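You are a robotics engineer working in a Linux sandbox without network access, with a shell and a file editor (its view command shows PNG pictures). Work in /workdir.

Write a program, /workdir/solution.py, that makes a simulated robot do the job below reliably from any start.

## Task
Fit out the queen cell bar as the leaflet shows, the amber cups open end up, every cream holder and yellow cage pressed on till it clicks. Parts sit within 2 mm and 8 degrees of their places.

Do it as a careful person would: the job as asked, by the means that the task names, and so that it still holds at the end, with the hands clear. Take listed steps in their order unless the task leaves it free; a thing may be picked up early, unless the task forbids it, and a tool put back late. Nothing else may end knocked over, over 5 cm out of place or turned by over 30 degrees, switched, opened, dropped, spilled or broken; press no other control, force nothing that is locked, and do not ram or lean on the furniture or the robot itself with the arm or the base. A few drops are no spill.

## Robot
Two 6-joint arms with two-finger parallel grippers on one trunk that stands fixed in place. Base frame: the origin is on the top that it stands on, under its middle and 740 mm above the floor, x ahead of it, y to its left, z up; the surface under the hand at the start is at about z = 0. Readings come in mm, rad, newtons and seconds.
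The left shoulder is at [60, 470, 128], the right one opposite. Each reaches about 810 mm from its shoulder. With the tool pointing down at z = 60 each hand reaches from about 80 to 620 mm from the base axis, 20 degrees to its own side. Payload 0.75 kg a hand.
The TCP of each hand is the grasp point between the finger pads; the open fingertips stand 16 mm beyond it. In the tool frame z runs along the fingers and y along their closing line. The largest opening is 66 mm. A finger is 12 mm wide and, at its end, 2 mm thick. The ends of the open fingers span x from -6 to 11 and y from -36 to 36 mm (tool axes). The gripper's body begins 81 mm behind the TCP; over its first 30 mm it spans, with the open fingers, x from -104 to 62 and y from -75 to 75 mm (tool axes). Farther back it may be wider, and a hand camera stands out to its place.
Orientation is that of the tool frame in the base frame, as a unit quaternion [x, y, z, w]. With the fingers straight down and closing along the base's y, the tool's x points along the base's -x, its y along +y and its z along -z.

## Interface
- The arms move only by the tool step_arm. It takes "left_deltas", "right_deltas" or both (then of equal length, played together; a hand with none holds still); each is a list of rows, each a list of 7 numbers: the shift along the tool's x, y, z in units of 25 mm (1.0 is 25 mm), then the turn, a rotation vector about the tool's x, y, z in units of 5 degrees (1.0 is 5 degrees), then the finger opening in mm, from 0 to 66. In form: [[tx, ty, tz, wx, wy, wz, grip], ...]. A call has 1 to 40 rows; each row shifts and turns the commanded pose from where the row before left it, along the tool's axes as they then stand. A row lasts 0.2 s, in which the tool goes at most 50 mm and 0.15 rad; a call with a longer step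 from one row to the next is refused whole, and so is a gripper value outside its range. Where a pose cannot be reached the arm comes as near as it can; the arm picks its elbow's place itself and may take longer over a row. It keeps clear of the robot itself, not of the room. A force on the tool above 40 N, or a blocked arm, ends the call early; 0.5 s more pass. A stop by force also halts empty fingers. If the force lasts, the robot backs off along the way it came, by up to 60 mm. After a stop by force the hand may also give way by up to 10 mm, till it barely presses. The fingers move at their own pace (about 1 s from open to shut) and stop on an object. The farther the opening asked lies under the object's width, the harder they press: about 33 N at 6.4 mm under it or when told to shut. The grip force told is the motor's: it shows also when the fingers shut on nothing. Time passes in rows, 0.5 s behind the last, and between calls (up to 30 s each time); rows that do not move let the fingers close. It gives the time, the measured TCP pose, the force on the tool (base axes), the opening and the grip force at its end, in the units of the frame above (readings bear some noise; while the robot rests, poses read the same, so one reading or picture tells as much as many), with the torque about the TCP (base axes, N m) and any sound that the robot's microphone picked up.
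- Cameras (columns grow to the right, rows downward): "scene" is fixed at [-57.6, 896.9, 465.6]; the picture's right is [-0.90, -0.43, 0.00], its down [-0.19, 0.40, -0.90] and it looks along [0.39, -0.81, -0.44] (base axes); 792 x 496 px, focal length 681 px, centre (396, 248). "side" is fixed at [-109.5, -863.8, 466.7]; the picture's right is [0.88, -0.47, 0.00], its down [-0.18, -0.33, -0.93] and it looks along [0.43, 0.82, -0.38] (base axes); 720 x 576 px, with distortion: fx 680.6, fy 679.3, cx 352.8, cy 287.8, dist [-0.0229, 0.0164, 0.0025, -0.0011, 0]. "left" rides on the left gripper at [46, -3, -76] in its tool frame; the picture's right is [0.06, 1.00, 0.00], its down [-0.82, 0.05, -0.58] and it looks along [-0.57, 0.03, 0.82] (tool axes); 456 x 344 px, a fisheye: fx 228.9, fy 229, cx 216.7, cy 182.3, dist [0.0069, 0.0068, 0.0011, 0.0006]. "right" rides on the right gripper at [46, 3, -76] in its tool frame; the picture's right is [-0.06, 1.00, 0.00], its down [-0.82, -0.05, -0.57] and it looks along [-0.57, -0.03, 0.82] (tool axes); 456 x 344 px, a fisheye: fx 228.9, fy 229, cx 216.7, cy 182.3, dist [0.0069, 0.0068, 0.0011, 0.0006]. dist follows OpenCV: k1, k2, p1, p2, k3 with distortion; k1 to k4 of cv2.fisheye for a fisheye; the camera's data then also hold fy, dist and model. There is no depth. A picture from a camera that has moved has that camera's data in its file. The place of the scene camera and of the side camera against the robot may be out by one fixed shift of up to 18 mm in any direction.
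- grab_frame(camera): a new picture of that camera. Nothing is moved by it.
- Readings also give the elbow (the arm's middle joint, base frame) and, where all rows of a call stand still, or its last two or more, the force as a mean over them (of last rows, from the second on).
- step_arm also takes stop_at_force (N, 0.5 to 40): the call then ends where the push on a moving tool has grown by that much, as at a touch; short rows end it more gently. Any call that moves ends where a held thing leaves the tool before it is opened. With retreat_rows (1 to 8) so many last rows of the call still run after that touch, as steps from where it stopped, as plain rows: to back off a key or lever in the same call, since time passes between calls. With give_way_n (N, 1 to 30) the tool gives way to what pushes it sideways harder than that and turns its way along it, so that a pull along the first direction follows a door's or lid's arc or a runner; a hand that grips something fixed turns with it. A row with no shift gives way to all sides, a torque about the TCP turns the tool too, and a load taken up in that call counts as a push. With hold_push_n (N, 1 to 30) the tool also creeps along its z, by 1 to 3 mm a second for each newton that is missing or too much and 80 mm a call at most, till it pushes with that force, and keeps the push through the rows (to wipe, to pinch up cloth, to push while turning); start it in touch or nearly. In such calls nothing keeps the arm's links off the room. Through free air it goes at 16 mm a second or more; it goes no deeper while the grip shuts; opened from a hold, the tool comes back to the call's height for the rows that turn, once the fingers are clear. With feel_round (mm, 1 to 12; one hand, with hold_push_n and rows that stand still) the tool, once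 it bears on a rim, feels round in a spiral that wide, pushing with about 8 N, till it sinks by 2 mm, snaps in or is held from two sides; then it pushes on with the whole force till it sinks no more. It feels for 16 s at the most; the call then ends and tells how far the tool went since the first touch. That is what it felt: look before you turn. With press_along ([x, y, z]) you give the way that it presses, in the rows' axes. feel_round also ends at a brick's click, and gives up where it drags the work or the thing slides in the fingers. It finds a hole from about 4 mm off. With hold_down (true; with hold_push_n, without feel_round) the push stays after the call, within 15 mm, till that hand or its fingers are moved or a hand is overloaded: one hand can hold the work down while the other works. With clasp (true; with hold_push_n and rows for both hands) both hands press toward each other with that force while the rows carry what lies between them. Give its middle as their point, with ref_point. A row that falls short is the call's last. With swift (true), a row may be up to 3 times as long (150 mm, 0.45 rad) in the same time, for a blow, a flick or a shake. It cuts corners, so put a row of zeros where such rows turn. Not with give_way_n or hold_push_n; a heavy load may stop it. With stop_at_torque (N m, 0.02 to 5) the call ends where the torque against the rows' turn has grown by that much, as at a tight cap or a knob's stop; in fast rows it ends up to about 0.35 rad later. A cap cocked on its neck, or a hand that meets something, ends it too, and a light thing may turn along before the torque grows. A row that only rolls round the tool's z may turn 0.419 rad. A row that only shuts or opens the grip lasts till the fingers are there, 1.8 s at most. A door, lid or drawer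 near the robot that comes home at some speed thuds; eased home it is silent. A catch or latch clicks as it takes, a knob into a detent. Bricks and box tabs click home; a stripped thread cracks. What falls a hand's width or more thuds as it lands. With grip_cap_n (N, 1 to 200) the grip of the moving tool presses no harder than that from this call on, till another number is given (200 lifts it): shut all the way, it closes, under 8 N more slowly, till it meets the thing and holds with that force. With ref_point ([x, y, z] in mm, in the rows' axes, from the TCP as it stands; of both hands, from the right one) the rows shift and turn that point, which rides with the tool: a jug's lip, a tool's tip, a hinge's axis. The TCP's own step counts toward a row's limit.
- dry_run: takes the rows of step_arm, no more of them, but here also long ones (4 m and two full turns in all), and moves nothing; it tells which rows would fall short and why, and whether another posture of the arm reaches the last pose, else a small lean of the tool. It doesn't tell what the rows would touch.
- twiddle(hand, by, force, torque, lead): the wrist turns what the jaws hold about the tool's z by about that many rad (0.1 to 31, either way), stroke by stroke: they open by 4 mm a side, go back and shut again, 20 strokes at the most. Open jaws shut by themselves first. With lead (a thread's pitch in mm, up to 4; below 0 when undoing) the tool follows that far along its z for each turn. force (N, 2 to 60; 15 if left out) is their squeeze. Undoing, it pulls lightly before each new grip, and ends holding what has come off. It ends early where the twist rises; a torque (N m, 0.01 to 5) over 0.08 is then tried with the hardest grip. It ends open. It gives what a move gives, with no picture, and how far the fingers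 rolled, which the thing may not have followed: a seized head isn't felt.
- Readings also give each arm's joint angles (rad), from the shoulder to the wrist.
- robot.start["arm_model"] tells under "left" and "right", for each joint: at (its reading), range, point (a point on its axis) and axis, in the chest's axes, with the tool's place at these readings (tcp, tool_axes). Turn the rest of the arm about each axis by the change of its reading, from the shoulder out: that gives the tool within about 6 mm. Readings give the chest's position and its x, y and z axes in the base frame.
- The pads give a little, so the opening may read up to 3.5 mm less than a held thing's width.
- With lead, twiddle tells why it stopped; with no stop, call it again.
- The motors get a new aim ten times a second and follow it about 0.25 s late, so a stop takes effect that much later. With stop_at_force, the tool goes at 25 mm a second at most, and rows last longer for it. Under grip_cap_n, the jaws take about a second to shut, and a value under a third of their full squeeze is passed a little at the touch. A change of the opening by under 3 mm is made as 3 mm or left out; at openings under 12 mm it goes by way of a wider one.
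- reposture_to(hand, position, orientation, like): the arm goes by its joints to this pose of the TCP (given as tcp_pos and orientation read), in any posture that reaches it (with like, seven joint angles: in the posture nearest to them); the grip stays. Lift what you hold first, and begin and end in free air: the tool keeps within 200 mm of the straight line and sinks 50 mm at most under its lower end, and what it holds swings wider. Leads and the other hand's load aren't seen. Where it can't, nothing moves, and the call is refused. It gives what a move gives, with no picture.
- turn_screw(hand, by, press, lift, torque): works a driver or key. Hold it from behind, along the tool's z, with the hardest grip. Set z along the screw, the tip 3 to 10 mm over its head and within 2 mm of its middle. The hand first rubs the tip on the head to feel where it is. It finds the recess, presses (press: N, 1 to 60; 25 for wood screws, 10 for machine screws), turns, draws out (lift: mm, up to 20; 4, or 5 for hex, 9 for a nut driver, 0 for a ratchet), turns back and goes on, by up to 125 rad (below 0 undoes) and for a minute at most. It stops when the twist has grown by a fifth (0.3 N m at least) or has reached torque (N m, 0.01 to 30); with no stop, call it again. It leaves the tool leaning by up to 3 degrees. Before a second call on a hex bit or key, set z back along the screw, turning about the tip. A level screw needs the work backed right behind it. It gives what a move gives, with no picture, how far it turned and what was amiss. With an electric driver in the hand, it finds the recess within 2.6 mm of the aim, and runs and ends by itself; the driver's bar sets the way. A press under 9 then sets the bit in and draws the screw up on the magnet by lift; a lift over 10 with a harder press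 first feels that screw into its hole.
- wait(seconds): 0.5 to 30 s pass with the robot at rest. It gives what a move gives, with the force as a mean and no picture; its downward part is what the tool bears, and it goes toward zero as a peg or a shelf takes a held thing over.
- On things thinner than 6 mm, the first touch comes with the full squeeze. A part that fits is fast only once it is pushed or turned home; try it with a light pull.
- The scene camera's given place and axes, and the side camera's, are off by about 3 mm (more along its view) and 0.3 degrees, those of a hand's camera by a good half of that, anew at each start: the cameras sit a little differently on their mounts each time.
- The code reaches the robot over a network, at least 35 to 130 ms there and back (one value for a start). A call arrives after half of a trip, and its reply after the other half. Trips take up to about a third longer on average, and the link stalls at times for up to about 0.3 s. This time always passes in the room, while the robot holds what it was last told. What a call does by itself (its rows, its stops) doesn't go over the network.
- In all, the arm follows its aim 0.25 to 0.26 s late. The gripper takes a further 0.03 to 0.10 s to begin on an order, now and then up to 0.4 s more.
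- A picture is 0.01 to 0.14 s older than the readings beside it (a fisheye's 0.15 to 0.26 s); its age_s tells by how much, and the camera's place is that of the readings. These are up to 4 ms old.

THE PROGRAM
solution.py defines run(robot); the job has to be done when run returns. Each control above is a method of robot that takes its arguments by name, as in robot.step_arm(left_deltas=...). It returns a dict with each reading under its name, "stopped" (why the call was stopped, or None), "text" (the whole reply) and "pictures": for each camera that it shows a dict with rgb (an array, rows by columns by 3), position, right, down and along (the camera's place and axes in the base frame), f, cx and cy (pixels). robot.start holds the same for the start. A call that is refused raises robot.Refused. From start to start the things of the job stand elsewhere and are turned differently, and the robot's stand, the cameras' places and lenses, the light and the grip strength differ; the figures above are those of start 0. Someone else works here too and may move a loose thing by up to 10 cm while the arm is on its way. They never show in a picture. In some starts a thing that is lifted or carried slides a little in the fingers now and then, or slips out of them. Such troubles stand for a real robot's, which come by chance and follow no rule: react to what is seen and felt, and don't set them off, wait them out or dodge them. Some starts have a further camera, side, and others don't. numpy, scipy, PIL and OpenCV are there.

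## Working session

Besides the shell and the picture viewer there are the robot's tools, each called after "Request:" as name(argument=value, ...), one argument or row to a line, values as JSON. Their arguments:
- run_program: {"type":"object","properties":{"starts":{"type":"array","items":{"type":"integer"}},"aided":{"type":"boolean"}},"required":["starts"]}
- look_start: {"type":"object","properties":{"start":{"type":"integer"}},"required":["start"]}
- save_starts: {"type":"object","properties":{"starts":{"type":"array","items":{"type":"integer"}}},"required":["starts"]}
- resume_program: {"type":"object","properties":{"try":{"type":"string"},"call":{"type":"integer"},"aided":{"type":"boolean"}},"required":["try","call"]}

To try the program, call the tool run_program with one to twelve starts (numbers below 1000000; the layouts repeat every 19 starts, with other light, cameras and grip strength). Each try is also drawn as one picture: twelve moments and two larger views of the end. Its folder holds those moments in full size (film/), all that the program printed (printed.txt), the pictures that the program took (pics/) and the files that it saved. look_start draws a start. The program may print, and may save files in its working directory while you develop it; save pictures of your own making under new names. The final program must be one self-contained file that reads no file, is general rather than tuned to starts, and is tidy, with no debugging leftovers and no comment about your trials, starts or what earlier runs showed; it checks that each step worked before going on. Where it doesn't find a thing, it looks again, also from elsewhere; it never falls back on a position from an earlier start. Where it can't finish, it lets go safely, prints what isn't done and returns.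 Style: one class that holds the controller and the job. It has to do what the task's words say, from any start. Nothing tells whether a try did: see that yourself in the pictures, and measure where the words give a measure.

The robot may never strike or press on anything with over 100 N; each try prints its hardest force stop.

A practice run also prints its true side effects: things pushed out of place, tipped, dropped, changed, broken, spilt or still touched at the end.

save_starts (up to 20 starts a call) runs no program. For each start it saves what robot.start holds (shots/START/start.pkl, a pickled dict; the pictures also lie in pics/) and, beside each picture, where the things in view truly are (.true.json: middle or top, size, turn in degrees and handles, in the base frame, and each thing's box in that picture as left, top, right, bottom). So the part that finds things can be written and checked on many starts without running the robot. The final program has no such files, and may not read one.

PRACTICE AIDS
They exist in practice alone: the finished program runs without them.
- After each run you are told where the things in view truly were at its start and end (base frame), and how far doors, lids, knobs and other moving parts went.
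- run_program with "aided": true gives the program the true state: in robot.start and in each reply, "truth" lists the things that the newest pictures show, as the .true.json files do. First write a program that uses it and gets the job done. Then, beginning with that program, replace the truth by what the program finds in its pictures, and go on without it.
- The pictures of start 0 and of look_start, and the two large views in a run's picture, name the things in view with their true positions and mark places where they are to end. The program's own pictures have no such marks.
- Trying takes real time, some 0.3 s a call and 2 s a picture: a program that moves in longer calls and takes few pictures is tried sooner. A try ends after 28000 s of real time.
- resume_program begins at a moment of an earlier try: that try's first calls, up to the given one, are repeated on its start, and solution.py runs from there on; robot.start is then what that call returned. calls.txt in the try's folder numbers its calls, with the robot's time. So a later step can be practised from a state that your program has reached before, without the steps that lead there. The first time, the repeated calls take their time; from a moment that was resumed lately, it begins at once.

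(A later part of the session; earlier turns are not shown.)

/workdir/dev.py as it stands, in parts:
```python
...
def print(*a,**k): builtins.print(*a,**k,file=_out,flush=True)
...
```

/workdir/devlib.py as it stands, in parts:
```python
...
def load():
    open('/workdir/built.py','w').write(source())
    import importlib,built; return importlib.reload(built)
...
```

```bash
cd /workdir && cat src/20_arm.py
```

```text
class QueenCellBar:
    """The controller of both arms and the job."""

    def __init__(self, robot):
        self.robot = robot
        self.reply = robot.start
        self.arms = {hand: self.build_arm(hand) for hand in HANDS}
        self.jig = None
        self.jig_sightings = []
        self.fitted = {kind: [False] * 4 for kind in ("holder", "cup", "cage")}

    # ------------------------------------------------------------------ kinematics

    def build_arm(self, hand):
        """Takes an arm's dimensions from the robot's own model."""
        start = self.robot.start
        model = start["arm_model"][hand]
        chest = np.array(start["chest axes"], float).T
        points = np.array(model["point"], float)[MOVING_JOINTS] @ chest.T + start["chest position"]
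        tcp = chest @ model["tcp"] + start["chest position"]
        shoulder, elbow, wrist = points[1], points[2], points[4]
        upper = np.linalg.norm(elbow - shoulder)
        side = chest @ model["axis"][1]
        lean = np.arctan2((elbow - shoulder) @ np.cross(side, UP), (elbow - shoulder)[2])
        arm = Record(hand=hand, shoulder=shoulder, upper=upper, fore=np.linalg.norm(wrist - elbow),
                     tool=np.linalg.norm(tcp - wrist), crank=lean - model["at"][1],
                     sense=np.sign(model["axis"][0][2]), limits=np.array(model["range"])[MOVING_JOINTS],
                     calibration=np.zeros(len(CALIBRATION_SPREAD)), finger_fit=None,
                     bias=np.zeros(6), play=np.zeros(6), grip=66.0, held=None, lens=None, table_tones=None)
        arm.q = self.read_joints(arm)
        arm.command = arm.q + self.sag(arm, arm.q)
        return arm

    @staticmethod
    def chain(arm, q):
        """The tool's place and axes at these joint angles, with a point and the axis of each joint."""
        base = turn(UP * arm.sense * q[0])
        side = base[:, 1]
        elbow = arm.shoulder + arm.upper * (base @ [np.sin(q[1] + arm.crank), 0, np.cos(q[1] + arm.crank)])
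        fore = base @ turn(EY * (q[1] + q[2])) @ turn(UP * arm.sense * q[3])
        wrist = elbow + arm.fore * fore[:, 2]
        axes = fore @ turn(EY * q[4]) @ turn(UP * arm.sense * q[5])
        return (wrist + arm.tool * axes[:, 2], axes,
                np.array([arm.shoulder, arm.shoulder, elbow, wrist, wrist, wrist]),
                np.array([UP * arm.sense, side, side, fore[:, 2] * arm.sense, fore[:, 1], axes[:, 2] * arm.sense]))

    @staticmethod
    def postures(arm, place, axes):
        """Both sets of joint angles (wrist bent either way) that reach a pose; none if it is too far."""
        reach = place - arm.tool * axes[:, 2] - arm.shoulder
        span, a, b = np.linalg.norm(reach), arm.upper, arm.fore
        if not abs(a - b) + 1 < span < a + b - 1e-3:
            return []
        heading, slope = np.arctan2(reach[1], reach[0]), np.arctan2(np.hypot(*reach[:2]), reach[2])
        shoulder = slope - np.arccos((a * a + span * span - b * b) / (2 * a * span)) - arm.crank
        fore = slope + np.arccos((b * b + span * span - a * a) / (2 * b * span))
        w = (turn(UP * heading) @ turn(EY * fore)).T @ axes
        bend = np.arccos(np.clip(w[2, 2], -1, 1))
        return [np.array([arm.sense * heading, shoulder, fore - shoulder,
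                          arm.sense * np.arctan2(s * w[1, 2], s * w[0, 2]), s * bend,
                          arm.sense * np.arctan2(s * w[2, 1], -s * w[2, 0])]) for s in (1, -1)]

    def nearest_posture(self, arm, place, axes, like):
        found = [like + (q - like + np.pi) % (2 * np.pi) - np.pi for q in self.postures(arm, place, axes)]
        return min(found, key=lambda q: np.abs(q - like).sum(), default=None)

    def loads(self, arm, q):
        """The torque that the arm's own weight puts on each joint, in N m."""
        place, axes, points, joint_axes = self.chain(arm, q)
        centres = (0.4 * points[1] + 0.6 * points[2], (points[2] + points[4]) / 2, place - 110 * axes[:, 2])
        torques = np.zeros(6)
        for mass, centre, carriers in zip(LINK_MASSES, centres, (2, 3, 6)):
            lever = (centre - points[:carriers]) * 9.81e-3 * mass
            torques[:carriers] += lever[:, 0] * joint_axes[:carriers, 1] - lever[:, 1] * joint_axes[:carriers, 0]
        return torques

    def sag(self, arm, q):
        return -JOINT_GIVE * self.loads(arm, q)

    def slack(self, arm, q):
        return JOINT_SLACK + SLACK_PER_LOAD * np.abs(self.loads(arm, q))

    def joint_errors(self, arm, q, calibration=None):
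        """How far the links truly stand from the motors' readings."""
        calibration = arm.calibration if calibration is None else calibration
        return calibration[:6] + np.r_[0, calibration[6:10], 0] * self.loads(arm, q)

    def pose(self, arm, q=None, calibration=None):
        """The tool's true place and axes at these readings (by default the present ones)."""
        q = arm.q if q is None else q
        return self.chain(arm, q + self.joint_errors(arm, q, calibration))[:2]

    def solve(self, arm, place, axes, like=None):
        """The readings at which the tool truly has this pose, or None."""
        like = arm.q if like is None else like
        q = self.nearest_posture(arm, place, axes, like + arm.calibration[:6])
        return None if q is None else q - self.joint_errors(arm, q)

    def read_joints(self, arm):
        """The joint readings, refined by the finer reading of the tool's pose."""
        rough = np.array(self.reply[f"{arm.hand}_joint angles"], float)[MOVING_JOINTS]
        axes = Rotation.from_quat(self.reply[f"{arm.hand}_orientation"]).as_matrix()
        return self.refine_joints(arm, rough, np.array(self.reply[f"{arm.hand}_tcp_pos"], float), axes, 0.002)

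    def refine_joints(self, arm, rough, place, axes, axes_spread):
        now, now_axes, points, joint_axes = self.chain(arm, rough)
        rows = np.r_[np.cross(joint_axes, now - points).T / 0.1, joint_axes.T / axes_spread, np.eye(6) / 0.002]
        gaps = np.r_[(place - now) / 0.1, turn_of(axes @ now_axes.T) / axes_spread, np.zeros(6)]
        return rough + np.linalg.lstsq(rows, gaps, rcond=None)[0]

    # ------------------------------------------------------------------ motion

    def take(self, reply):
        """Notes a reply's readings, and where each joint stands within its slack."""
        self.reply = reply
        for arm in self.arms.values():
            arm.q = self.read_joints(arm)
            lag, slack = arm.command - arm.q - self.sag(arm, arm.q), self.slack(arm, arm.q)
            arm.play = np.clip(lag - arm.bias, -slack, slack)
            arm.bias = np.clip(lag - arm.play, -0.03, 0.03)
        return reply

    def opening(self, arm):
        return self.reply[f"{arm.hand}_opening"]

    def between(self, arm, start, end, step=30.0):
        """Joint angles evenly spaced from start to end, each a short row from the one before."""
        swing = np.abs(end - start)
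        length = np.linalg.norm(self.chain(arm, end)[0] - self.chain(arm, start)[0])
        count = int(max(length / step, swing.sum() / 0.14, swing[:3].max() / 0.06)) + 1
        return list(np.linspace(start, end, count + 1)[1:])

    def send(self, arm, commands, rest=0, **options):
        """Plays a list of joint commands as rows of step_arm, then some rows that stand still."""
        knots = [arm.command, *commands]
        commands = [q for a, b in zip(knots, knots[1:]) for q in self.between(arm, a, b)] + [knots[-1]] * rest
        for first in range(0, len(commands), 40):
            batch = commands[first:first + 40]
            poses = [self.chain(arm, q)[:2] for q in [arm.command] + batch]
            rows = [[*(axes.T @ (end - start) / 25), *(np.degrees(turn_of(axes.T @ end_axes)) / 5), arm.grip]
                    for (start, axes), (end, end_axes) in zip(poses, poses[1:])]
            reply = self.robot.step_arm(**{f"{arm.hand}_deltas": np.array(rows).tolist()}, **options)
            arm.command = batch[-1]
            self.take(reply)
            if reply["stopped"]:
                break
        return self.reply

    def aim_for(self, arm, q, motion):
        """The command that brings the joints to q, each coming from the side that its motion tells."""
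        play = np.where(np.abs(motion) > 4e-4, np.sign(motion) * self.slack(arm, q), arm.play)
        return q + self.sag(arm, q) + arm.bias + play

    def follow(self, arm, path, **options):
        """Moves along a list of joint readings."""
        return self.send(arm, [self.aim_for(arm, q, q - arm.q) for q in path], **options)

    def line(self, arm, place, axes, step, start=None):
        """Joint readings along a straight line to a pose, step mm apart at most."""
        q = arm.q if start is None else start
        here, here_axes = self.pose(arm, q)
        swing = turn_of(axes @ here_axes.T)
        count = int(max(np.linalg.norm(place - here) / step, np.linalg.norm(swing) / 0.08)) + 1
        path = []
        for share in np.arange(1, count + 1) / count:
            q = self.solve(arm, here + share * (place - here), turn(share * swing) @ here_axes, q)
            if q is None:
                raise Setback("a place is out of reach")
            path.append(q)
        return path

    def glide(self, arm, place, axes=None, step=12.0, **options):
        return self.follow(arm, self.line(arm, place, self.pose(arm)[1] if axes is None else axes, step), **options)

    def reposture(self, arm, q):
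        """Goes by the joints to these readings; this also makes the commanded pose known again."""
        command = q + self.sag(arm, q)
        place, axes = self.chain(arm, command)[:2]
        reply = self.robot.reposture_to(hand=arm.hand, position=place.tolist(),
                                        orientation=Rotation.from_matrix(axes).as_quat().tolist(),
                                        like=np.insert(command, 2, 0.0).tolist())
        arm.command, arm.bias = command, np.zeros(6)
        return self.take(reply)

    def settle(self, arm, place, axes, tip, tolerance=0.4, height_tolerance=1.0, tries=10):
        """Nudges the joints till a point of the tool lies where that pose would put it."""
        goal = place + axes @ tip
        weights = np.r_[1, 1, tolerance / height_tolerance, [25.0] * 3]
        for attempt in range(tries + 1):
            here, here_axes, points, joint_axes = self.chain(arm, arm.q + self.joint_errors(arm, arm.q))
            point = here + here_axes @ tip
            error = np.r_[goal - point, turn_of(axes @ here_axes.T)]
            if attempt == tries or (np.linalg.norm(error[:2]) < tolerance and abs(error[2]) < height_tolerance
                                    and np.linalg.norm(error[3:]) < 0.025):
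                return error[:3]
            rates = np.r_[np.cross(joint_axes, point - points).T, joint_axes.T] * weights[:, None]
            choices = []
            for used in itertools.product((0, 1), repeat=3):
                free = np.array(used + (1, 1, 1), bool)
                motion = np.zeros(6)
                motion[free] = np.linalg.solve(rates[:, free].T @ rates[:, free] + 30 * np.eye(free.sum()),
                                               rates[:, free].T @ (error * weights))
                reversals = (motion[:3] * arm.play[:3] < 0).sum()
                cost = ((rates @ motion - error * weights) ** 2).sum() + (0.3 * sum(used) + reversals) * tolerance ** 2
                choices.append((cost, motion))
            motion = min(choices, key=lambda choice: choice[0])[1]
            self.send(arm, [self.aim_for(arm, arm.q + motion, motion)])

    def set_grip(self, arm, opening, **options):
        arm.grip = float(opening)
        return self.send(arm, [], rest=2, **options)
```

```bash
cd /workdir && cat src/30_view.py
```

```text
    # ------------------------------------------------------------------ pictures

    def look(self, arm):
        """A picture of this hand's camera, once the arm is at rest."""
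        self.send(arm, [], rest=1)
        return self.make_view(arm, self.robot.grab_frame(camera=arm.hand)["pictures"][arm.hand])

    def make_view(self, arm, picture):
        place = np.array(picture["position"], float)
        axes = nearest_rotation(np.array([picture["right"], picture["down"], picture["along"]]).T)
        image = np.asarray(picture["rgb"], np.float32)
        if arm.lens is None:
            tcp, tool_axes = self.chain(arm, arm.q)[:2]
            lens = Record(focal=np.array([picture["f"], picture["fy"]]), dist=list(picture["dist"]),
                          centre=np.array([picture["cx"], picture["cy"]]),
                          place=tool_axes.T @ (place - tcp), axes=tool_axes.T @ axes)
            lens.rays = to_rays(lens, np.moveaxis(np.indices(image.shape[:2])[::-1], 0, -1))
            arm.lens = lens
        tool_axes = axes @ arm.lens.axes.T
        q = self.refine_joints(arm, arm.q, place - tool_axes @ arm.lens.place, tool_axes, 0.0003)
        return self.place_view(Record(arm=arm, lens=arm.lens, q=q, image=image, opening=self.opening(arm)))

    def mount(self, arm, calibration=None):
        """The camera's true place and axes in the tool's frame."""
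        calibration = arm.calibration if calibration is None else calibration
        return arm.lens.place + calibration[10:13], turn(calibration[13:16]) @ arm.lens.axes

    def camera_pose(self, arm, q, calibration=None):
        tcp, tool_axes = self.pose(arm, q, calibration)
        place, axes = self.mount(arm, calibration)
        return tcp + tool_axes @ place, tool_axes @ axes

    def place_view(self, view):
        """Gives a view the camera pose that the calibration now tells, and a mask of what the fingers leave free."""
        view.eye, view.axes = self.camera_pose(view.arm, view.q)
        view.free = self.free_pixels(view.arm, view.opening, margin=1.0 if view.arm.finger_fit else 3.5)
        return view

    def tones(self, view):
        """Each pixel's lightness, redness and blueness, against those of the table."""
        red, green, blue = np.moveaxis(np.log(cv2.GaussianBlur(view.image, (0, 0), 0.7) + 6), -1, 0)
        tones = np.stack([green, red - green, blue - green], -1)
        if view.arm.table_tones is None:
            rays = view.lens.rays @ view.axes.T
            steep = tones[view.free & (rays[..., 2] < -0.75)]
            view.arm.table_tones = np.median(steep[steep[:, 0] > np.percentile(steep[:, 0], 40)], 0)
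        return tones - view.arm.table_tones

    def free_pixels(self, arm, opening, margin):
        eye, axes = self.mount(arm)
        ahead = unit(axes[:, 2] * [1, 0, 1])
        frame = np.array([EY, np.cross(ahead, EY), ahead]).T
        rays = arm.lens.rays @ axes.T @ frame
        across, down = np.moveaxis(rays[..., :2] / np.maximum(rays[..., 2:], 1e-3), -1, 0)
        free = arm.lens.rays[..., 2] > np.cos(np.radians(57))
        for side in (-1, 1):
            outline = ((FINGER_OUTLINE + [0, opening / 2, 0]) * [1, side, 1] - eye) @ frame
            knuckle, near, far, heel = outline[:, :2] / outline[:, 2:] * [side, 1]
            beyond = far + 4 * (heel - far)
            slack = margin / 100
            inner = np.interp(down, [near[1], far[1], beyond[1]], [near[0], far[0], beyond[0]])
            upper = np.interp(side * across, [near[0], knuckle[0]], [near[1], knuckle[1] - 0.01])
            free &= (side * across < inner - slack) | (down < upper - slack)
        return free

    @staticmethod
    def project(view, points):
        return to_pixels(view.lens, (np.asarray(points, float) - view.eye) @ view.axes)

    @staticmethod
    def is_free(view, pixels):
        return sample(view.free.astype(np.uint8), np.atleast_2d(pixels)[None] if np.ndim(pixels) < 3 else pixels,
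                      cv2.INTER_NEAREST).reshape(np.shape(pixels)[:-1]) > 0

    @staticmethod
    def find_edges(view, pixels, normals, reach):
        """Along each normal, the offset and height of the steepest rise in brightness."""
        offsets = np.arange(-reach - 1, reach + 1.01, 0.5)
        profiles = sample(view.image[..., 1], pixels[:, None] + offsets[:, None] * normals[:, None], cv2.INTER_CUBIC)
        rises = profiles[:, 2:] - profiles[:, :-2]
        best = rises[:, 1:-1].argmax(1) + 1
        before, peak, after = (rises[np.arange(len(pixels)), best + k] for k in (-1, 0, 1))
        shift = 0.25 * (before - after) / np.minimum(before - 2 * peak + after, -1e-6)
        return offsets[best + 1] + np.clip(shift, -0.5, 0.5), np.where((peak >= before) & (peak >= after), peak, 0)

    def fit_edges(self, view, points, tangents, brighter, camera, prior, reaches, usable):
        """Fits the six numbers of camera(x) so that the model's edges meet those in the picture."""
        def pixels_of(x, these):
            eye, axes = camera(x)
            return to_pixels(view.lens, (these - eye) @ axes)

        x = np.zeros(6)
        for reach in reaches:
            pixels = pixels_of(x, points)
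            normals = unit(pixels_of(x, points + tangents) - pixels)[:, ::-1] * [1, -1]
            normals *= np.sign(((pixels_of(x, points + brighter) - pixels) * normals).sum(1))[:, None]
            offsets, rises = self.find_edges(view, pixels, normals, reach)
            tried = usable(pixels + normals * (reach + 1)) & usable(pixels - normals * (reach + 1))
            good = tried & (rises > 4)
            if good.sum() < 12:
                return None
            found = (pixels + normals * offsets[:, None])[good]
            for _ in range(4):
                gaps, rates = jacobian(lambda y: ((pixels_of(y, points[good]) - found) * normals[good]).sum(1),
                                       x, [1e-2] * 3 + [1e-4] * 3)
                weights = 1 / (1 + (gaps / (reach / 4)) ** 2) / (0.5 * reach) ** 2
                information = rates.T @ (rates * weights[:, None])
                x = x - np.linalg.solve(information + prior, rates.T @ (gaps * weights) + prior @ x)
        close = (np.abs(gaps) < 0.7).sum()
        return Record(x=x, information=information, prior=prior, count=close, share=close / tried.sum())

    # ------------------------------------------------------------------ the jig and the calibration

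    def fit_fingers(self, view):
        """Finds from the open fingers' outline how the camera sits on the gripper."""
        points, tangents, outward = [], [], []
        for side in (-1, 1):
            outline = (FINGER_OUTLINE + [0, view.opening / 2, 0]) * [1, side, 1]
            for a, b, shares, away in ((0, 1, np.linspace(0.35, 0.95, 14), EX), (1, 2, np.linspace(0.25, 0.75, 5), -side * EY),
                                       (2, 3, np.linspace(0.05, 0.8, 18), -side * EY)):
                points += [outline[a] + share * (outline[b] - outline[a]) for share in shares]
                tangents += [unit(outline[b] - outline[a])] * len(shares)
                outward += [away] * len(shares)
        arm = view.arm
        return self.fit_edges(view, np.array(points), np.array(tangents), np.array(outward),
                              lambda x: self.mount(arm, np.r_[np.zeros(10), x]), np.diag(CALIBRATION_SPREAD[10:] ** -2),
                              (12, 6, 3, 2), lambda pixels: np.ones(len(pixels), bool))

    def jig_edges(self, eye, hiding=()):
        """Points on the jig's contrasting edges that an eye sees, their directions and their brighter sides."""
        base_ys = np.arange(-140, 141, 5.0)
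        gap_ys = np.r_[[y + d for y in (-50, 0, 50) for d in range(-9, 10, 3)],
                       [y + d for y in (-98, 98) for d in range(-6, 7, 3)]]
        across = np.arange(-9, 10, 3.0)
        edges = [(0, 0, -1, base_ys[np.abs(base_ys) > 48], 1), (0, 0, 1, base_ys, 1)]
        for side in (-1, 1):
            edges += [(0, 1, side, np.arange(-30, 31, 5.0), 1), (1, 0, side, gap_ys, -1), (1, 1, side, across, -1)]
            edges += [(box, 1, side, across, 1) for box in range(2, 6)]
            for box in (6, 7):
                edges += [(box, 1, side, np.array([-25, -22, -19, 19, 22, 25]), -1), (box, 0, side, np.arange(-5, 6, 3.3), -1)]
        points, outward, brighter, owners = [], [], [], []
        for box, axis, side, spots, sign in edges:
            middle, half_x, half_y, foot, top = JIG_BOXES[box]
            normal = side * np.eye(3)[axis]
            face = middle * EY + normal * (half_x, half_y)[axis]
            height = foot if (eye - face) @ normal > 0 else top
            points += [face + spot * np.eye(3)[1 - axis] + height * UP for spot in spots]
            outward += [normal] * len(spots)
            brighter += [sign * normal] * len(spots)
            owners += [box] * len(spots)
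        points, owners, seen = np.array(points), np.array(owners), np.ones(len(points), bool)
        studs = [[y, 7, 7, PLATE_TOP, PLATE_TOP + 7] for y in SOCKET_YS]
        for box, (middle, half_x, half_y, foot, top) in enumerate([*JIG_BOXES, *studs, *hiding]):
            margin = np.where((owners == box) | (box < 2) | ((owners == 1) & (box < 6)), -0.2, 1.0)[:, None]
            seen &= ~rays_hit_box(points, eye, np.array([-half_x, middle - half_y, foot]) - margin,
                                  np.array([half_x, middle + half_y, top]) + margin)
        return points[seen], np.cross(UP, np.array(outward)[seen]), np.array(brighter)[seen]

    @staticmethod
    def jig_frame(jig):
        return np.array([jig[0], jig[1], 0.0]), turn(UP * jig[2])

    def socket(self, index):
        """The middle of a socket plate's top."""
        origin, axes = self.jig_frame(self.jig)
        return origin + axes @ [0, SOCKET_YS[index], PLATE_TOP]

    def seek_jig(self, view):
        """Seeks the jig anywhere in a picture, by its plan. Gives a score and its place and turn."""
        cell, height = 3.0, PLATE_TOP - 5
        xs, ys = np.arange(-100, 700, cell), np.arange(-600, 600, cell)
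        pixels = self.project(view, np.stack([*np.meshgrid(xs, ys, indexing="ij"), np.full((len(xs), len(ys)), height)], -1))
        free = self.is_free(view, pixels).astype(np.float32)
        lightness, redness, _ = np.moveaxis(sample(self.tones(view), pixels), -1, 0)
        plan = (np.clip((-lightness - 0.35) / 0.4, 0, 1) * np.clip(redness / 0.1 + 0.5, 0, 1) - 0.4) * free
        grid = np.stack(np.meshgrid(*[np.arange(-55, 56) * cell] * 2, indexing="ij"), -1)
        best = (0.0, None)
        for yaw in np.radians(np.arange(-88, 90, 4)):
            x, y = np.abs(np.moveaxis(grid @ turn(UP * yaw)[:2, :2], -1, 0))
            base, bar = (x < 35) & (y < 145), (x < 13) & (y < 130)
            light = bar & (np.abs(np.abs(y - 50) - 25) > 12)
            weights = 1.0 * base - 2.5 * light - 0.8 * ((x < 52) & (y < 175) & ((x > 39) | (y > 150)))
            scores = cv2.filter2D(plan, -1, (weights / base.sum()).astype(np.float32), borderType=cv2.BORDER_CONSTANT)
            i, j = np.unravel_index(scores.argmax(), scores.shape)
            if scores[i, j] > best[0]:
                best = (scores[i, j], np.array([xs[i], ys[j], yaw]))
        return best

    def fit_jig(self, view, jig, spread, search=0, hiding=()):
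        """The camera's pose in the jig's frame; spread is how far (mm, rad) it may be from the expected one."""
        origin, jig_axes = self.jig_frame(jig)
        eye, axes = jig_axes.T @ (view.eye - origin), jig_axes.T @ view.axes
        points, tangents, brighter = self.jig_edges(eye, hiding)
        if search:
            shifts = np.array(list(itertools.product(range(-search, search + 1), repeat=2)))
            sides = [to_pixels(view.lens, (points + 3 * sign * brighter - eye) @ axes) + shifts[:, None] for sign in (1, -1)]
            contrast = sample(view.image[..., 1], sides[0]) - sample(view.image[..., 1], sides[1])
            du, dv = shifts[(contrast * self.is_free(view, sides[0]) * self.is_free(view, sides[1])).sum(1).argmax()]
            axes = axes @ turn(np.array([dv, -du, 0]) / view.lens.focal[0])
        fit = self.fit_edges(view, points, tangents, brighter, lambda x: (eye + x[:3], turn(x[3:]) @ axes),
                             np.diag(np.repeat(spread, 3) ** -2.0), (5, 4, 3, 2, 1.5) if search else (4, 2.5, 1.5),
                             lambda pixels: self.is_free(view, pixels))
        if fit is None or fit.count < 45 or fit.share < 0.6:
            return None
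        fit.eye, fit.axes, fit.arm, fit.q = eye + fit.x[:3], turn(fit.x[3:]) @ axes, view.arm, view.q
        return fit

    def calibrate(self):
        """Solves for both arms' errors and the jig's place from all sightings of the jig and the fingers."""
        size = len(CALIBRATION_SPREAD)
        state = np.r_[self.arms["left"].calibration, self.arms["right"].calibration, self.jig]
        prior = np.diag(np.r_[CALIBRATION_SPREAD, CALIBRATION_SPREAD, 1e3, 1e3, 1.0] ** -2.0)
        scatter = np.diag(np.repeat([0.4, 0.0015], 3) ** 2)
        steps = np.r_[CALIBRATION_SPREAD * 1e-3, 1e-2, 1e-2, 1e-5]
        for _ in range(3):
            normal, slope = prior.copy(), prior @ np.r_[state[:-3], 0, 0, 0]
            for k, arm in enumerate(self.arms.values()):
                if arm.finger_fit:
                    own = slice(k * size + 10, k * size + 16)
                    normal[own, own] += arm.finger_fit.information
                    slope[own] += arm.finger_fit.information @ (state[own] - arm.finger_fit.x)
            for fit in self.jig_sightings:
                def gap(unknowns):
                    eye, axes = self.camera_pose(fit.arm, fit.q, unknowns[:size])
                    origin, jig_axes = self.jig_frame(unknowns[size:])
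                    return np.r_[jig_axes.T @ (eye - origin) - fit.eye, turn_of(jig_axes.T @ axes @ fit.axes.T)]

                own = np.r_[np.arange(size) + size * HANDS.index(fit.arm.hand), 2 * size + np.arange(3)]
                error, rates = jacobian(gap, state[own], steps)
                weight = np.linalg.inv(np.linalg.inv(fit.information + 1e-6 * np.eye(6)) + scatter)
                fit.misfit = error @ weight @ error
                weight /= 1 + fit.misfit / 200 if len(self.jig_sightings) > 6 and fit.settled else 1
                fit.settled = True
                normal[np.ix_(own, own)] += rates.T @ weight @ rates
                slope[own] += rates.T @ weight @ error
            state = state - np.linalg.solve(normal, slope)
        self.arms["left"].calibration, self.arms["right"].calibration, self.jig = np.split(state, [size, 2 * size])

    def note_jig(self, fit):
        fit.settled = False
        self.jig_sightings.append(fit)
        self.calibrate()
```

```bash
cd /workdir && cat devlib.py dev.py x0.py x1.py mk.py o.sh sv.py
```

```text
import pickle, glob, sys, time, os, numpy as np
np.set_printoptions(precision=2,suppress=True,linewidth=200)
def source(): return ''.join(open(f).read() for f in sorted(glob.glob('/workdir/src/*.py')))
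def load():
    open('/workdir/built.py','w').write(source())
    import importlib,built; return importlib.reload(built)
class Fake:
    def __init__(s,start): s.start=start
from types import SimpleNamespace as Record
from PIL import Image, ImageDraw
from mont import mont
def replay(M,run):
    L=pickle.load(open(f'/workdir/runs/{run}/log.pkl','rb'))
    J=M.QueenCellBar(Fake(L['start']))
    for h,a in J.arms.items():
        if h in L['lens']: a.lens=Record(**L['lens'][h])
        a.calibration=L['cal'][h].copy(); a.finger_fit=Record(x=a.calibration[10:].copy(),information=np.diag([25,25,25,1e7,1e7,1e7]))
    J.jig=L['jig']
    V=[]
    for e in L['views']:
        a=J.arms[e['hand']]
        v=Record(arm=a,lens=a.lens,q=e['q'],image=e['image'].astype(np.float32),opening=e['opening'],e=e)
        V.append(J.place_view(v))
    return J,V,L
def pil(v): return Image.fromarray(np.clip(v.image,0,255).astype(np.uint8))


# ---------------- dev helpers
import pickle, time, sys, traceback, builtins
np.set_printoptions(precision=2,suppress=True,linewidth=200)
_out=open('out.txt','w')
def print(*a,**k): builtins.print(*a,**k,file=_out,flush=True)
def tool_axes(yaw,tilt=0,roll=0): return about(UP,yaw)@TOOL_DOWN@about(EY,tilt)@about(EX,roll)
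class Spy:
    def __init__(s,robot):
        s.r=robot; s.start=robot.start; s.heard=[]
        if 'arm_model' not in s.start: s.start={**pickle.load(open('/workdir/shots/0/start.pkl','rb')),**s.start}
        pass; s.Refused=robot.Refused; s.n=0; s.truth=robot.start.get('truth'); s.t=0
    def __getattr__(s,name):
        f=getattr(s.r,name)
        def g(**k):
            rep=f(**k); s.n+=1
            if name=='grab_frame' and 'truth' in rep: s.truth=rep['truth']
            if 't' in rep: s.t=rep['t']
            for l in rep['text'].split('\n'):
                if not l.startswith(('left','right','chest','t:','taken','picture','truth','stops so')) and name!='grab_frame': print('      >>',s.n,l)
            return rep
        return g
class Dev(QueenCellBar):
    def __init__(s,robot):
        super().__init__(Spy(robot)); s.views=[]
    def look(s,arm,*a,**k):
        v=super().look(arm,*a,**k)
        s.views.append(dict(hand=arm.hand,q=v.q,image=v.image.astype(np.uint8),opening=v.opening,call=s.robot.n,truth=s.robot.truth,
                            cal=arm.calibration.copy(),jig=None if s.jig is None else s.jig.copy(),tag=getattr(s,'tag','')))
        return v
    def dump(s):
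        pickle.dump(dict(views=s.views,start={k:v for k,v in s.robot.start.items()},
            lens={h:vars(a.lens) for h,a in s.arms.items() if a.lens},cal={h:a.calibration for h,a in s.arms.items()},jig=s.jig),open('log.pkl','wb'))
    def things(s,name):
        return [t for t in s.robot.truth if name in t['name']]
    def rep(s,arm,tag=''):
        r=s.reply;h=arm.hand
        snd=[l for l in r['text'].split('\n') if 'sound' in l.lower() or 'click' in l.lower()]
        print(f'[{s.robot.n}] t={r["t"]:.1f}',tag,'tcp',s.pose(arm)[0],'cmd-read',s.chain(arm,arm.command)[0]-s.chain(arm,arm.q)[0],'F',r[h+'_ft_force'],'op',r[h+'_opening'],r[h+'_grasp_force'],r['stopped'] or '')
def run(robot):
    d=Dev(robot)
    try: experiment(d)
    except Exception: print(traceback.format_exc())
    finally: d.dump()
def aim_camera(d,arm,target,axes,dist,lean=-12):
    eye,cam=d.mount(arm)
    return target-axes@(eye+about(EY,lean)@UP*dist)
def startup(d,hands=HANDS):
    for arm in d.arms.values():
        d.reposture(arm,arm.q)
        v=d.look(arm); arm.finger_fit=d.fit_fingers(v); arm.calibration[10:]=arm.finger_fit.x
    for arm in d.arms.values():
        sg=np.sign(arm.shoulder[1])
        d.glide(arm,np.array([250,sg*380,250.]),tool_axes(0),step=30)
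    for hand in hands:
        arm=d.arms[hand]; sg=np.sign(arm.shoulder[1])
        if d.jig is None:
            jig=np.array([260,-40,0.])
            for k in range(2):
                axes=tool_axes(0,-15)
                d.glide(arm,aim_camera(d,arm,np.r_[jig[:2],30],axes,260,-8),axes,step=30)
                v=d.look(arm); score,jig=d.seek_jig(v); print('seek',score,jig); d.jig=jig
        for yaw,tilt,roll,y,dist in [(0,-15,0,0,220),(-30,0,0,20,180),(0,-5,0,40,150),(20,-30,0,0,150),(-50,-40,10,-20,170),(-90,10,-15,30,180),(-130,0,0,40,180),(-60,15,20,60,150),(-10,-45,-10,0,150)]:
            axes=tool_axes(sg*yaw,tilt,sg*roll)
            o,ja=d.jig_frame(d.jig); target=o+ja@[0,sg*y,PLATE_TOP]
            place=aim_camera(d,arm,target,axes,dist,-12 if tilt>-20 else -20)
            try: d.glide(arm,place,axes,step=30)
            except Setback as e: print('unreach');continue
            v=d.look(arm)
            n=sum(f.arm is arm for f in d.jig_sightings)
            fit=d.fit_jig(v,d.jig,(15,0.1) if n<3 else (4,0.02),search=22 if n<3 else 10)
            if fit is None: print('nofit');continue
            o,ja=d.jig_frame(d.jig)
            pre=o+ja@fit.eye-v.eye
            d.note_jig(fit)
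            print(hand,place,'q',arm.q,'n',fit.count,'share %.2f'%fit.share,'pre',pre,'jig',d.jig)
        print(hand,np.degrees(arm.calibration[:6]),arm.calibration[6:10]*1e3,arm.calibration[10:13],np.degrees(arm.calibration[13:]),np.array([f.misfit for f in d.jig_sightings]))
        d.glide(arm,d.pose(arm)[0]+[0,0,80],tool_axes(0),step=30)
        d.glide(arm,np.array([250,sg*380,250.]),tool_axes(0),step=30)
TIP=np.array([2.5,0,17.])
def near(d,name,p):
    return min(d.things(name),key=lambda t:np.linalg.norm(np.array(t['centre'])-p))
def pick(d,arm,name,p,axes,tip_above_foot,width,cap=200):
    p=np.array(p,float)
    d.glide(arm,p+[0,0,110],axes,step=30); d.look(arm)
    t=near(d,name,p); c=np.array(t['centre'],float); c[2]=t['foot_top_z'][0]+tip_above_foot
    place=c-axes@TIP
    arm.grip=width+16
    d.glide(arm,place+[0,0,25],axes,step=20); d.settle(arm,place+[0,0,25],axes,TIP,1.0,2.0); d.look(arm)
    d.glide(arm,place,axes,step=6); print('settle',d.settle(arm,place,axes,TIP,0.7,1.0)); d.look(arm)
    d.set_grip(arm,0,grip_cap_n=cap); d.rep(arm,'gripped'); d.look(arm); print(near(d,name,p))
    d.glide(arm,place+[0,0,80],axes,step=10); d.rep(arm,'lifted')
    return inhand(d,arm,name)
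def inhand(d,arm,name,show=1):
    d.look(arm); P,R=d.pose(arm); t=near(d,name,P); off=R.T@(np.array(t['centre'])-P)
    if show: print('inhand',off,t)
    return off
def quickstart(d,run):
    L=pickle.load(open(f'/workdir/{run}','rb'))
    for h,arm in d.arms.items():
        d.reposture(arm,arm.q); arm.calibration=L['cal'][h].copy(); arm.finger_fit=True; d.look(arm)
        park(d,arm)
    d.jig=L['jig']
def snd(d): return [l for l in d.reply['text'].split('\n') if not l.startswith(('left','right','chest','t:'))]

def park(d,arm): jmove(d,arm,bestq(d,arm,np.array([250,np.sign(arm.shoulder[1])*380,250.]),tool_axes(0)))
def hover(d,arm,name,S,axes,off):
    place=S-axes@off
    d.glide(arm,place+[0,0,60],axes,step=20)
    d.glide(arm,place+[0,0,10],axes,step=6); offs=[inhand(d,arm,name,0)]
    for k in range(2):
        place=S+[0,0,6-3*k]-axes@np.mean(offs,0); d.settle(arm,place,axes,off,0.6); offs.append(inhand(d,arm,name,0))
    off=np.mean(offs,0); place=S-axes@off;print('off',off,'settle', d.settle(arm,place,axes,off,0.5)); d.rep(arm,'hover')
    return place
def cmd_shift(d,arm,v,n=1,**k):
    P,R=d.chain(arm,arm.command)[:2]
    return d.send(arm,[d.nearest_posture(arm,P+np.array(v)*(i+1)/n,R,arm.command) for i in range(n)],**k)
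def leave(d,arm,opening,n=5):
    d.set_grip(arm,opening); d.rep(arm,'open'); R=d.pose(arm)[1]
    d.take(d.robot.step_arm(**{arm.hand+'_deltas':[[*(R.T@[0,0,.4]),0,0,0,opening]]*n})); d.reposture(arm,arm.q); d.look(arm)
def jmove(d,arm,q,step=0.07):
    n=int(np.abs(q-arm.q).max()/step)+1; q0=arm.q.copy()
    return d.follow(arm,[q0+(q-q0)*(i+1)/n for i in range(n)])
def bestq(d,arm,place,axes):
    qs=[q for q in d.postures(arm,place,axes) if (q>arm.limits[:,0]+.1).all() and (q<arm.limits[:,1]-.1).all()]
    return d.solve(arm,place,axes,min(qs,key=lambda q:abs(q[3])))
def dirn(deg): return about(UP,deg)@EX
def pick_cage(d,arm,p,t,side=1,along=8):
    jmove(d,arm,bestq(d,arm,np.r_[p[0]-70,min(p[1],-70),150],tool_axes(0))); d.look(arm)
    th=near(d,'cage',np.array(p)); a=-dirn(th['yaw']); c=np.array(th['centre'],float)-a*along; c[2]=11.5
    z=-UP*np.cos(np.radians(t))+a*np.sin(np.radians(t)); x=side*(a*np.cos(np.radians(t))+UP*np.sin(np.radians(t)))
    axes=np.array([x,np.cross(z,x),z]).T; G=np.array([2,0,9.]); place=c-axes@G
    arm.grip=42
    jmove(d,arm,bestq(d,arm,place+[0,0,110],axes)); d.look(arm); print('q',arm.q)
    d.glide(arm,place+[0,0,30],axes,step=12); d.settle(arm,place+[0,0,30],axes,G,1,2); d.look(arm)
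    t2=near(d,'cage',np.array(p))
    if np.linalg.norm(np.array(t2['centre'])-th['centre'])>3:
        d.glide(arm,place+[0,0,110],axes,step=12); return None,None
    d.glide(arm,place,axes,step=6); print(d.settle(arm,place,axes,G,.8,1)); d.look(arm)
    d.set_grip(arm,0,grip_cap_n=200); d.rep(arm,'gripped'); d.look(arm)
    d.glide(arm,place+[0,0,130],axes,step=10); off=inhand(d,arm,'cage')
    return off,axes.T@(-a)
def upright(k,azimuth):
    h=unit(np.array([0,0,1.])-k*k[2]); D=dirn(azimuth)
    return np.array([D,np.cross(UP,D),UP]).T@np.array([h,np.cross(k,h),k])
C=np.array([23.3,3.8,4.4,100,27,96])*1e-3
def top_press(d,arm,S,R,tipp):
    P=S-R@tipp
    d.glide(arm,P+[0,0,12],R,step=5); d.settle(arm,P+[0,0,8],R,tipp,0.7); d.glide(arm,P+[0,0,3],R,step=2); d.settle(arm,P+[0,0,3],R,tipp,0.4); d.look(arm)
    bias=arm.bias.copy(); q0=d.solve(arm,P+[0,0,3],R); down=d.solve(arm,P,R)-q0
    for F in np.arange(0,40,3.):
        here,ax,pts,ja=d.chain(arm,arm.q+d.joint_errors(arm,arm.q)); tip=here+ax@tipp
        q=d.solve(arm,np.r_[S[:2],tip[2]-1]-R@tipp,R)
        push=C*(np.cross(ja,tip-pts)@[0,0,-F/1000])
        cmd=q+d.sag(arm,q)+bias+push+np.clip((q-arm.q)/1e-3,-1,1)*d.slack(arm,q)*.7
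        d.send(arm,[cmd],rest=2); p,ax=d.pose(arm)
        print(F,'tip',p+ax@tipp,'rot',np.degrees(turn_of(ax@R.T)),d.reply[arm.hand+'_mean force'],end='');d.look(arm); t=near(d,'cage',S);print(t['centre'],t['tilt'],t['foot_top_z'],near(d,'holder',S)['tilt'])
        if d.reply[arm.hand+'_ft_force'][2]>32: break
    arm.bias=bias; d.send(arm,[arm.q+d.sag(arm,arm.q)+bias]); d.rep(arm,'relax'); arm.bias=bias
    d.glide(arm,P+[0,0,20],R,step=4); d.look(arm); print(near(d,'cage',S),near(d,'holder',S),near(d,'amber',S))
def experiment(d):
    L=pickle.load(open('/workdir/cal0.pkl','rb'))
    for h,a in d.arms.items(): a.calibration=L['cal'][h].copy(); a.finger_fit=True
    arm=d.arms['right']; S=np.array([300,75,116.]); axes=d.pose(arm)[1]
    d.set_grip(arm,32); d.look(arm); print(near(d,'cage',S))
    d.take(d.robot.step_arm(**{arm.hand+'_deltas':[[*(axes.T@[0,0,.4]),0,0,0,32]]*6})); d.reposture(arm,arm.q); d.look(arm); print(near(d,'cage',S))
    jmove(d,arm,bestq(d,arm,np.array([250,-380,250.]),tool_axes(0)))
    arm=d.arms['left']; d.reposture(arm,arm.q); arm.grip=0; R=tool_axes(-20)
    jmove(d,arm,bestq(d,arm,S+[0,0,70],R))
    top_press(d,arm,S,R,TIP)
import sys
from devlib import source
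open('/workdir/solution.py','w').write(source()+open('/workdir/dev.py').read()+''.join(open(f).read() for f in sys.argv[1:]))
cat $(ls -d runs/* | tail -1)/out.txt | sed -e "s/'name': '[a-z ]*', //; s/'size': \[[^]]*\], //; s/'centre': //; s/foot_top_z/z/; s/\.0\([],]\)/\1/g"
from devlib import *
run=sys.argv[1]; L=pickle.load(open(glob.glob(f'runs/{run}*/log.pkl')[0],'rb'))
idx=eval(sys.argv[2]) if len(sys.argv)>2 else range(len(L['views']))
idx=[i for i in idx if i<len(L['views'])]
cols=int(sys.argv[3]) if len(sys.argv)>3 else 4; sc=float(sys.argv[4]) if len(sys.argv)>4 else .8
box=eval(sys.argv[5]) if len(sys.argv)>5 else None
ims=[Image.fromarray(L['views'][i]['image']) for i in idx]
if box: ims=[i.crop(box) for i in ims]
print(len(L['views']))
mont(ims,'v/a.png',cols,sc,[f"{i} c{L['views'][i]['call']} {L['views'][i]['tag']}" for i in idx])
```

View /workdir/start0/pics/000_scene.png

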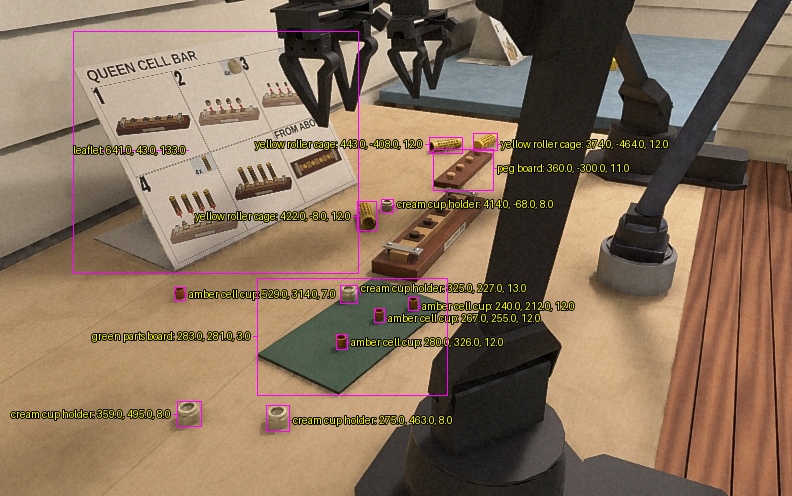

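```bash
cd /workdir && ls shots/0 shots/0/pics; python3 - <<'E'
import json,glob
for s in range(19):
    T={}
    for f in glob.glob(f'shots/{s}/pics/*.true.json'):
        d=json.load(open(f))
        d=d if isinstance(d,list) else d.get('things',d)
        for t in d:
            T[(t['name'],tuple(t['centre']))]=t
    out=[]
    for key in ['leaflet','green','peg','holder','amber','cage','bar']:
        out.append(key[:3]+':'+' '.join('(%d,%d,%d%s%s)'%(*t['centre'],(' y%d'%t.get('yaw',0)) if key not in('holder','amber') else '',(' t%d'%t['tilt']) if t.get('tilt',0)>3 and key!='cage' else '') for (n,c),t in T.items() if key in n))
    print(s,' '.join(out))
E
```

```text
shots/0:
pics
start.pkl

shots/0/pics:
000_left.json
000_left.png
000_left.true.json
000_right.json
000_right.png
000_right.true.json
000_scene.json
000_scene.png
000_scene.true.json
000_side.json
000_side.png
000_side.true.json
0 lea:(641,43,133 y-99) gre:(283,281,3 y-100) peg:(360,-300,11 y-90) hol:(359,495,8) (275,463,8) (325,227,13) (414,-68,8) amb:(529,314,7) (280,326,12) (267,255,12) (240,212,12) cag:(276,-359,12 y105) (422,-8,12 y-56) (443,-408,12 y53) (374,-464,12 y-100) bar:
1 lea: gre:(296,320,3 y-100) peg:(277,-272,11 y-87) hol:(322,407,13) (408,444,8) (321,290,13) (376,-55,8) amb:(279,399,12) (558,266,7) (262,300,12) (447,248,7) cag:(465,-151,12 y-60) (424,-214,12 y166) (200,-342,12 y32) (260,-412,11 y-67) bar:
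2 lea:(482,-38,133 y-86) gre:(250,150,3 y-90) peg:(195,-442,11 y-78) hol:(115,237,8) (280,175,13) (265,99,13) (324,-26,8) amb:(243,248,12) (220,175,12) (220,125,12) (344,-74,7) cag:(316,-432,12 y61) (289,-378,12 y-34) (302,-262,12 y103) (299,-600,12 y117) bar:
3 lea:(549,48,133 y-83) gre:(345,198,3 y-91) peg:(308,-362,11 y-86) hol:(311,315,11 t20) (375,222,13) (359,169,13) (53,80,8) amb:(224,326,7) (315,224,12) (314,174,12) (324,72,6 t90) cag:(358,-349,12 y-112) (275,-518,12 y56) (176,-352,12 y7) (186,-224,12 y10) bar:
4 lea:(483,-3,133 y-89) gre:(277,204,3 y-72) peg:(210,-350,11 y-90) hol:(308,426,8) (298,237,13) (313,189,13) (222,10,8) amb:(99,291,7) (241,219,12) (256,171,12) (235,52,7) cag:(306,-191,12 y-79) (272,-371,11 y0) (317,-349,12 y89) (150,-301,12 y82) bar:
5 lea:(559,-32,133 y-99) gre:(339,211,3 y-93) peg:(310,-400,11 y-90) hol:(97,209,8) (205,140,8) (367,184,13) (366,-26,8) amb:(313,287,12) (310,238,12) (307,188,12) (331,94,8 t25) cag:(388,-223,12 y85) (338,-109,12 y109) (374,-536,12 y-87) (375,-317,12 y108) bar:
6 lea:(571,-136,133 y-93) gre:(295,151,3 y-87) peg:(320,-468,11 y-95) hol:(482,279,8) (298,187,13) (117,-3,8) (193,-138,8) amb:(266,254,12) (258,197,12) (241,145,12) (285,47,12) cag:(408,-96,12 y72) (398,-487,12 y-65) (382,-322,12 y80) (269,-409,12 y155) bar:
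7 lea:(645,-152,133 y-85) gre:(227,126,3 y-121) peg:(315,-367,11 y-83) hol:(153,309,8) (265,132,13) (239,89,13) (464,-224,8) amb:(240,206,12) (226,178,12) (188,121,12) (434,-2,7) cag:(298,-524,12 y7) (231,-229,12 y107) (368,-374,11 y-1) (462,-393,12 y175) bar:
8 lea:(588,-22,133 y-79) gre:(370,79,3 y-92) peg:(314,-504,11 y-73) hol:(460,238,8) (401,103,13) (220,174,8) (353,-120,8) amb:(261,212,7) (341,105,12) (339,55,12) (337,5,12) cag:(207,-334,12 y122) (338,-405,18 y-15) (358,-173,12 y-99) (387,-580,12 y89) bar:
9 lea:(488,38,133 y-97) gre:(200,250,3 y-90) peg:(314,-323,11 y-87) hol:(312,380,8) (204,265,13) (312,218,8) (223,80,8) amb:(184,322,12) (170,275,12) (170,225,12) (122,195,6 t90) cag:(255,-93,12 y30) (322,-503,12 y102) (221,-351,12 y155) (246,-296,12 y-133) bar:
10 lea:(539,64,133 y-77) gre:(308,334,3 y-83) peg:(244,-314,11 y-89) hol:(241,439,11 t21) (153,284,8) (341,312,13) (59,83,8) amb:(269,405,12) (275,355,12) (281,305,12) (287,256,12) cag:(167,-158,12 y163) (353,-334,12 y161) (319,-420,12 y55) (323,-239,12 y116) bar:
11 lea:(596,-68,133 y-94) gre:(283,276,3 y-87) peg:(310,-350,11 y-90) hol:(331,458,8) (312,302,13) (289,253,13) (379,70,8) amb:(388,207,7) (252,299,12) (254,249,12) (243,209,12) cag:(194,-310,12 y-106) (389,-161,12 y-127) (249,-419,12 y126) (200,-210,12 y146) bar:
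12 lea:(558,-50,133 y-91) gre:(219,296,3 y-69) peg:(310,-350,11 y-90) hol:(364,278,8) (316,337,8) (255,283,13) (328,18,8) amb:(393,356,7) (182,309,12) (199,262,12) (307,129,7) cag:(400,-300,12 y-40) (414,-236,12 y-96) (202,-314,12 y-73) (211,-370,12 y163) bar:
13 lea:(631,-145,133 y-87) gre:(322,177,3 y-99) peg:(360,-400,11 y-90) hol:(157,350,8) (355,197,13) (454,24,8) (369,-179,8) amb:(281,286,12) (296,207,12) (456,97,7) (383,48,7) cag:(277,-465,12 y-50) (413,-68,12 y102) (437,-335,12 y176) (371,-243,12 y-32) bar:
14 lea:(548,-203,133 y-106) gre:(301,147,3 y-89) peg: hol:(199,157,8) (456,128,8) (331,122,13) (329,-1,8) amb:(265,242,12) (299,198,12) (271,121,12) (168,-15,7) cag:(222,-542,18 y139) (235,-456,18 y-145) (189,-373,12 y-97) (400,-446,12 y-17) bar:
15 lea:(582,-10,133 y-89) gre:(326,205,3 y-95) peg:(359,-401,11 y-84) hol:(227,330,8) (134,198,8) (354,178,13) (382,11,8) amb:(197,193,7) (250,209,6 t90) (294,183,12) (441,41,7) cag:(316,-89,12 y-112) (246,-439,12 y106) (393,-226,12 y139) (280,-329,12 y-131) bar:
16 lea:(574,-104,133 y-94) gre:(335,233,3 y-96) peg: hol:(141,227,8) (351,251,13) (362,205,13) (329,26,8) amb:(266,296,6 t90) (308,261,12) (304,198,12) (303,127,12) cag:(300,-243,11 y-11) (290,-605,12 y82) (388,-246,12 y-44) (357,-178,12 y-76) bar:
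17 lea:(548,-164,133 y-85) gre:(171,192,3 y-110) peg:(260,-400,11 y-90) hol:(253,410,8) (208,205,13) (191,158,13) (285,-132,8) amb:(184,281,12) (151,225,12) (131,155,12) (118,131,12) cag:(132,-300,12 y85) (370,-413,12 y-73) (202,-326,12 y-104) (262,-237,12 y-89) bar:
18 lea:(585,-20,133 y-95) gre:(198,279,3 y-63) peg:(361,-328,11 y-126) hol:(330,308,8) (213,315,13) (193,156,11 t20) (402,92,8) amb:(210,442,7) (167,271,12) (179,197,12) (318,16,7) cag:(449,-396,12 y-2) (443,-304,12 y82) (282,-517,12 y107) (209,-235,12 y103) bar:
```

```bash
cd /workdir && ls runs; python3 sv.py 009 'range(2,14)' 4 0.8
```

```text
002_start16
003_start0
004_start0
004_start1
004_start19
005_start1
006_start0
007_start0
008_start0
009_start0
010_start0
011_start0
012_start0
013_start0
014_start0
015_start0
016_start0
017_start0
018_start0
53
```

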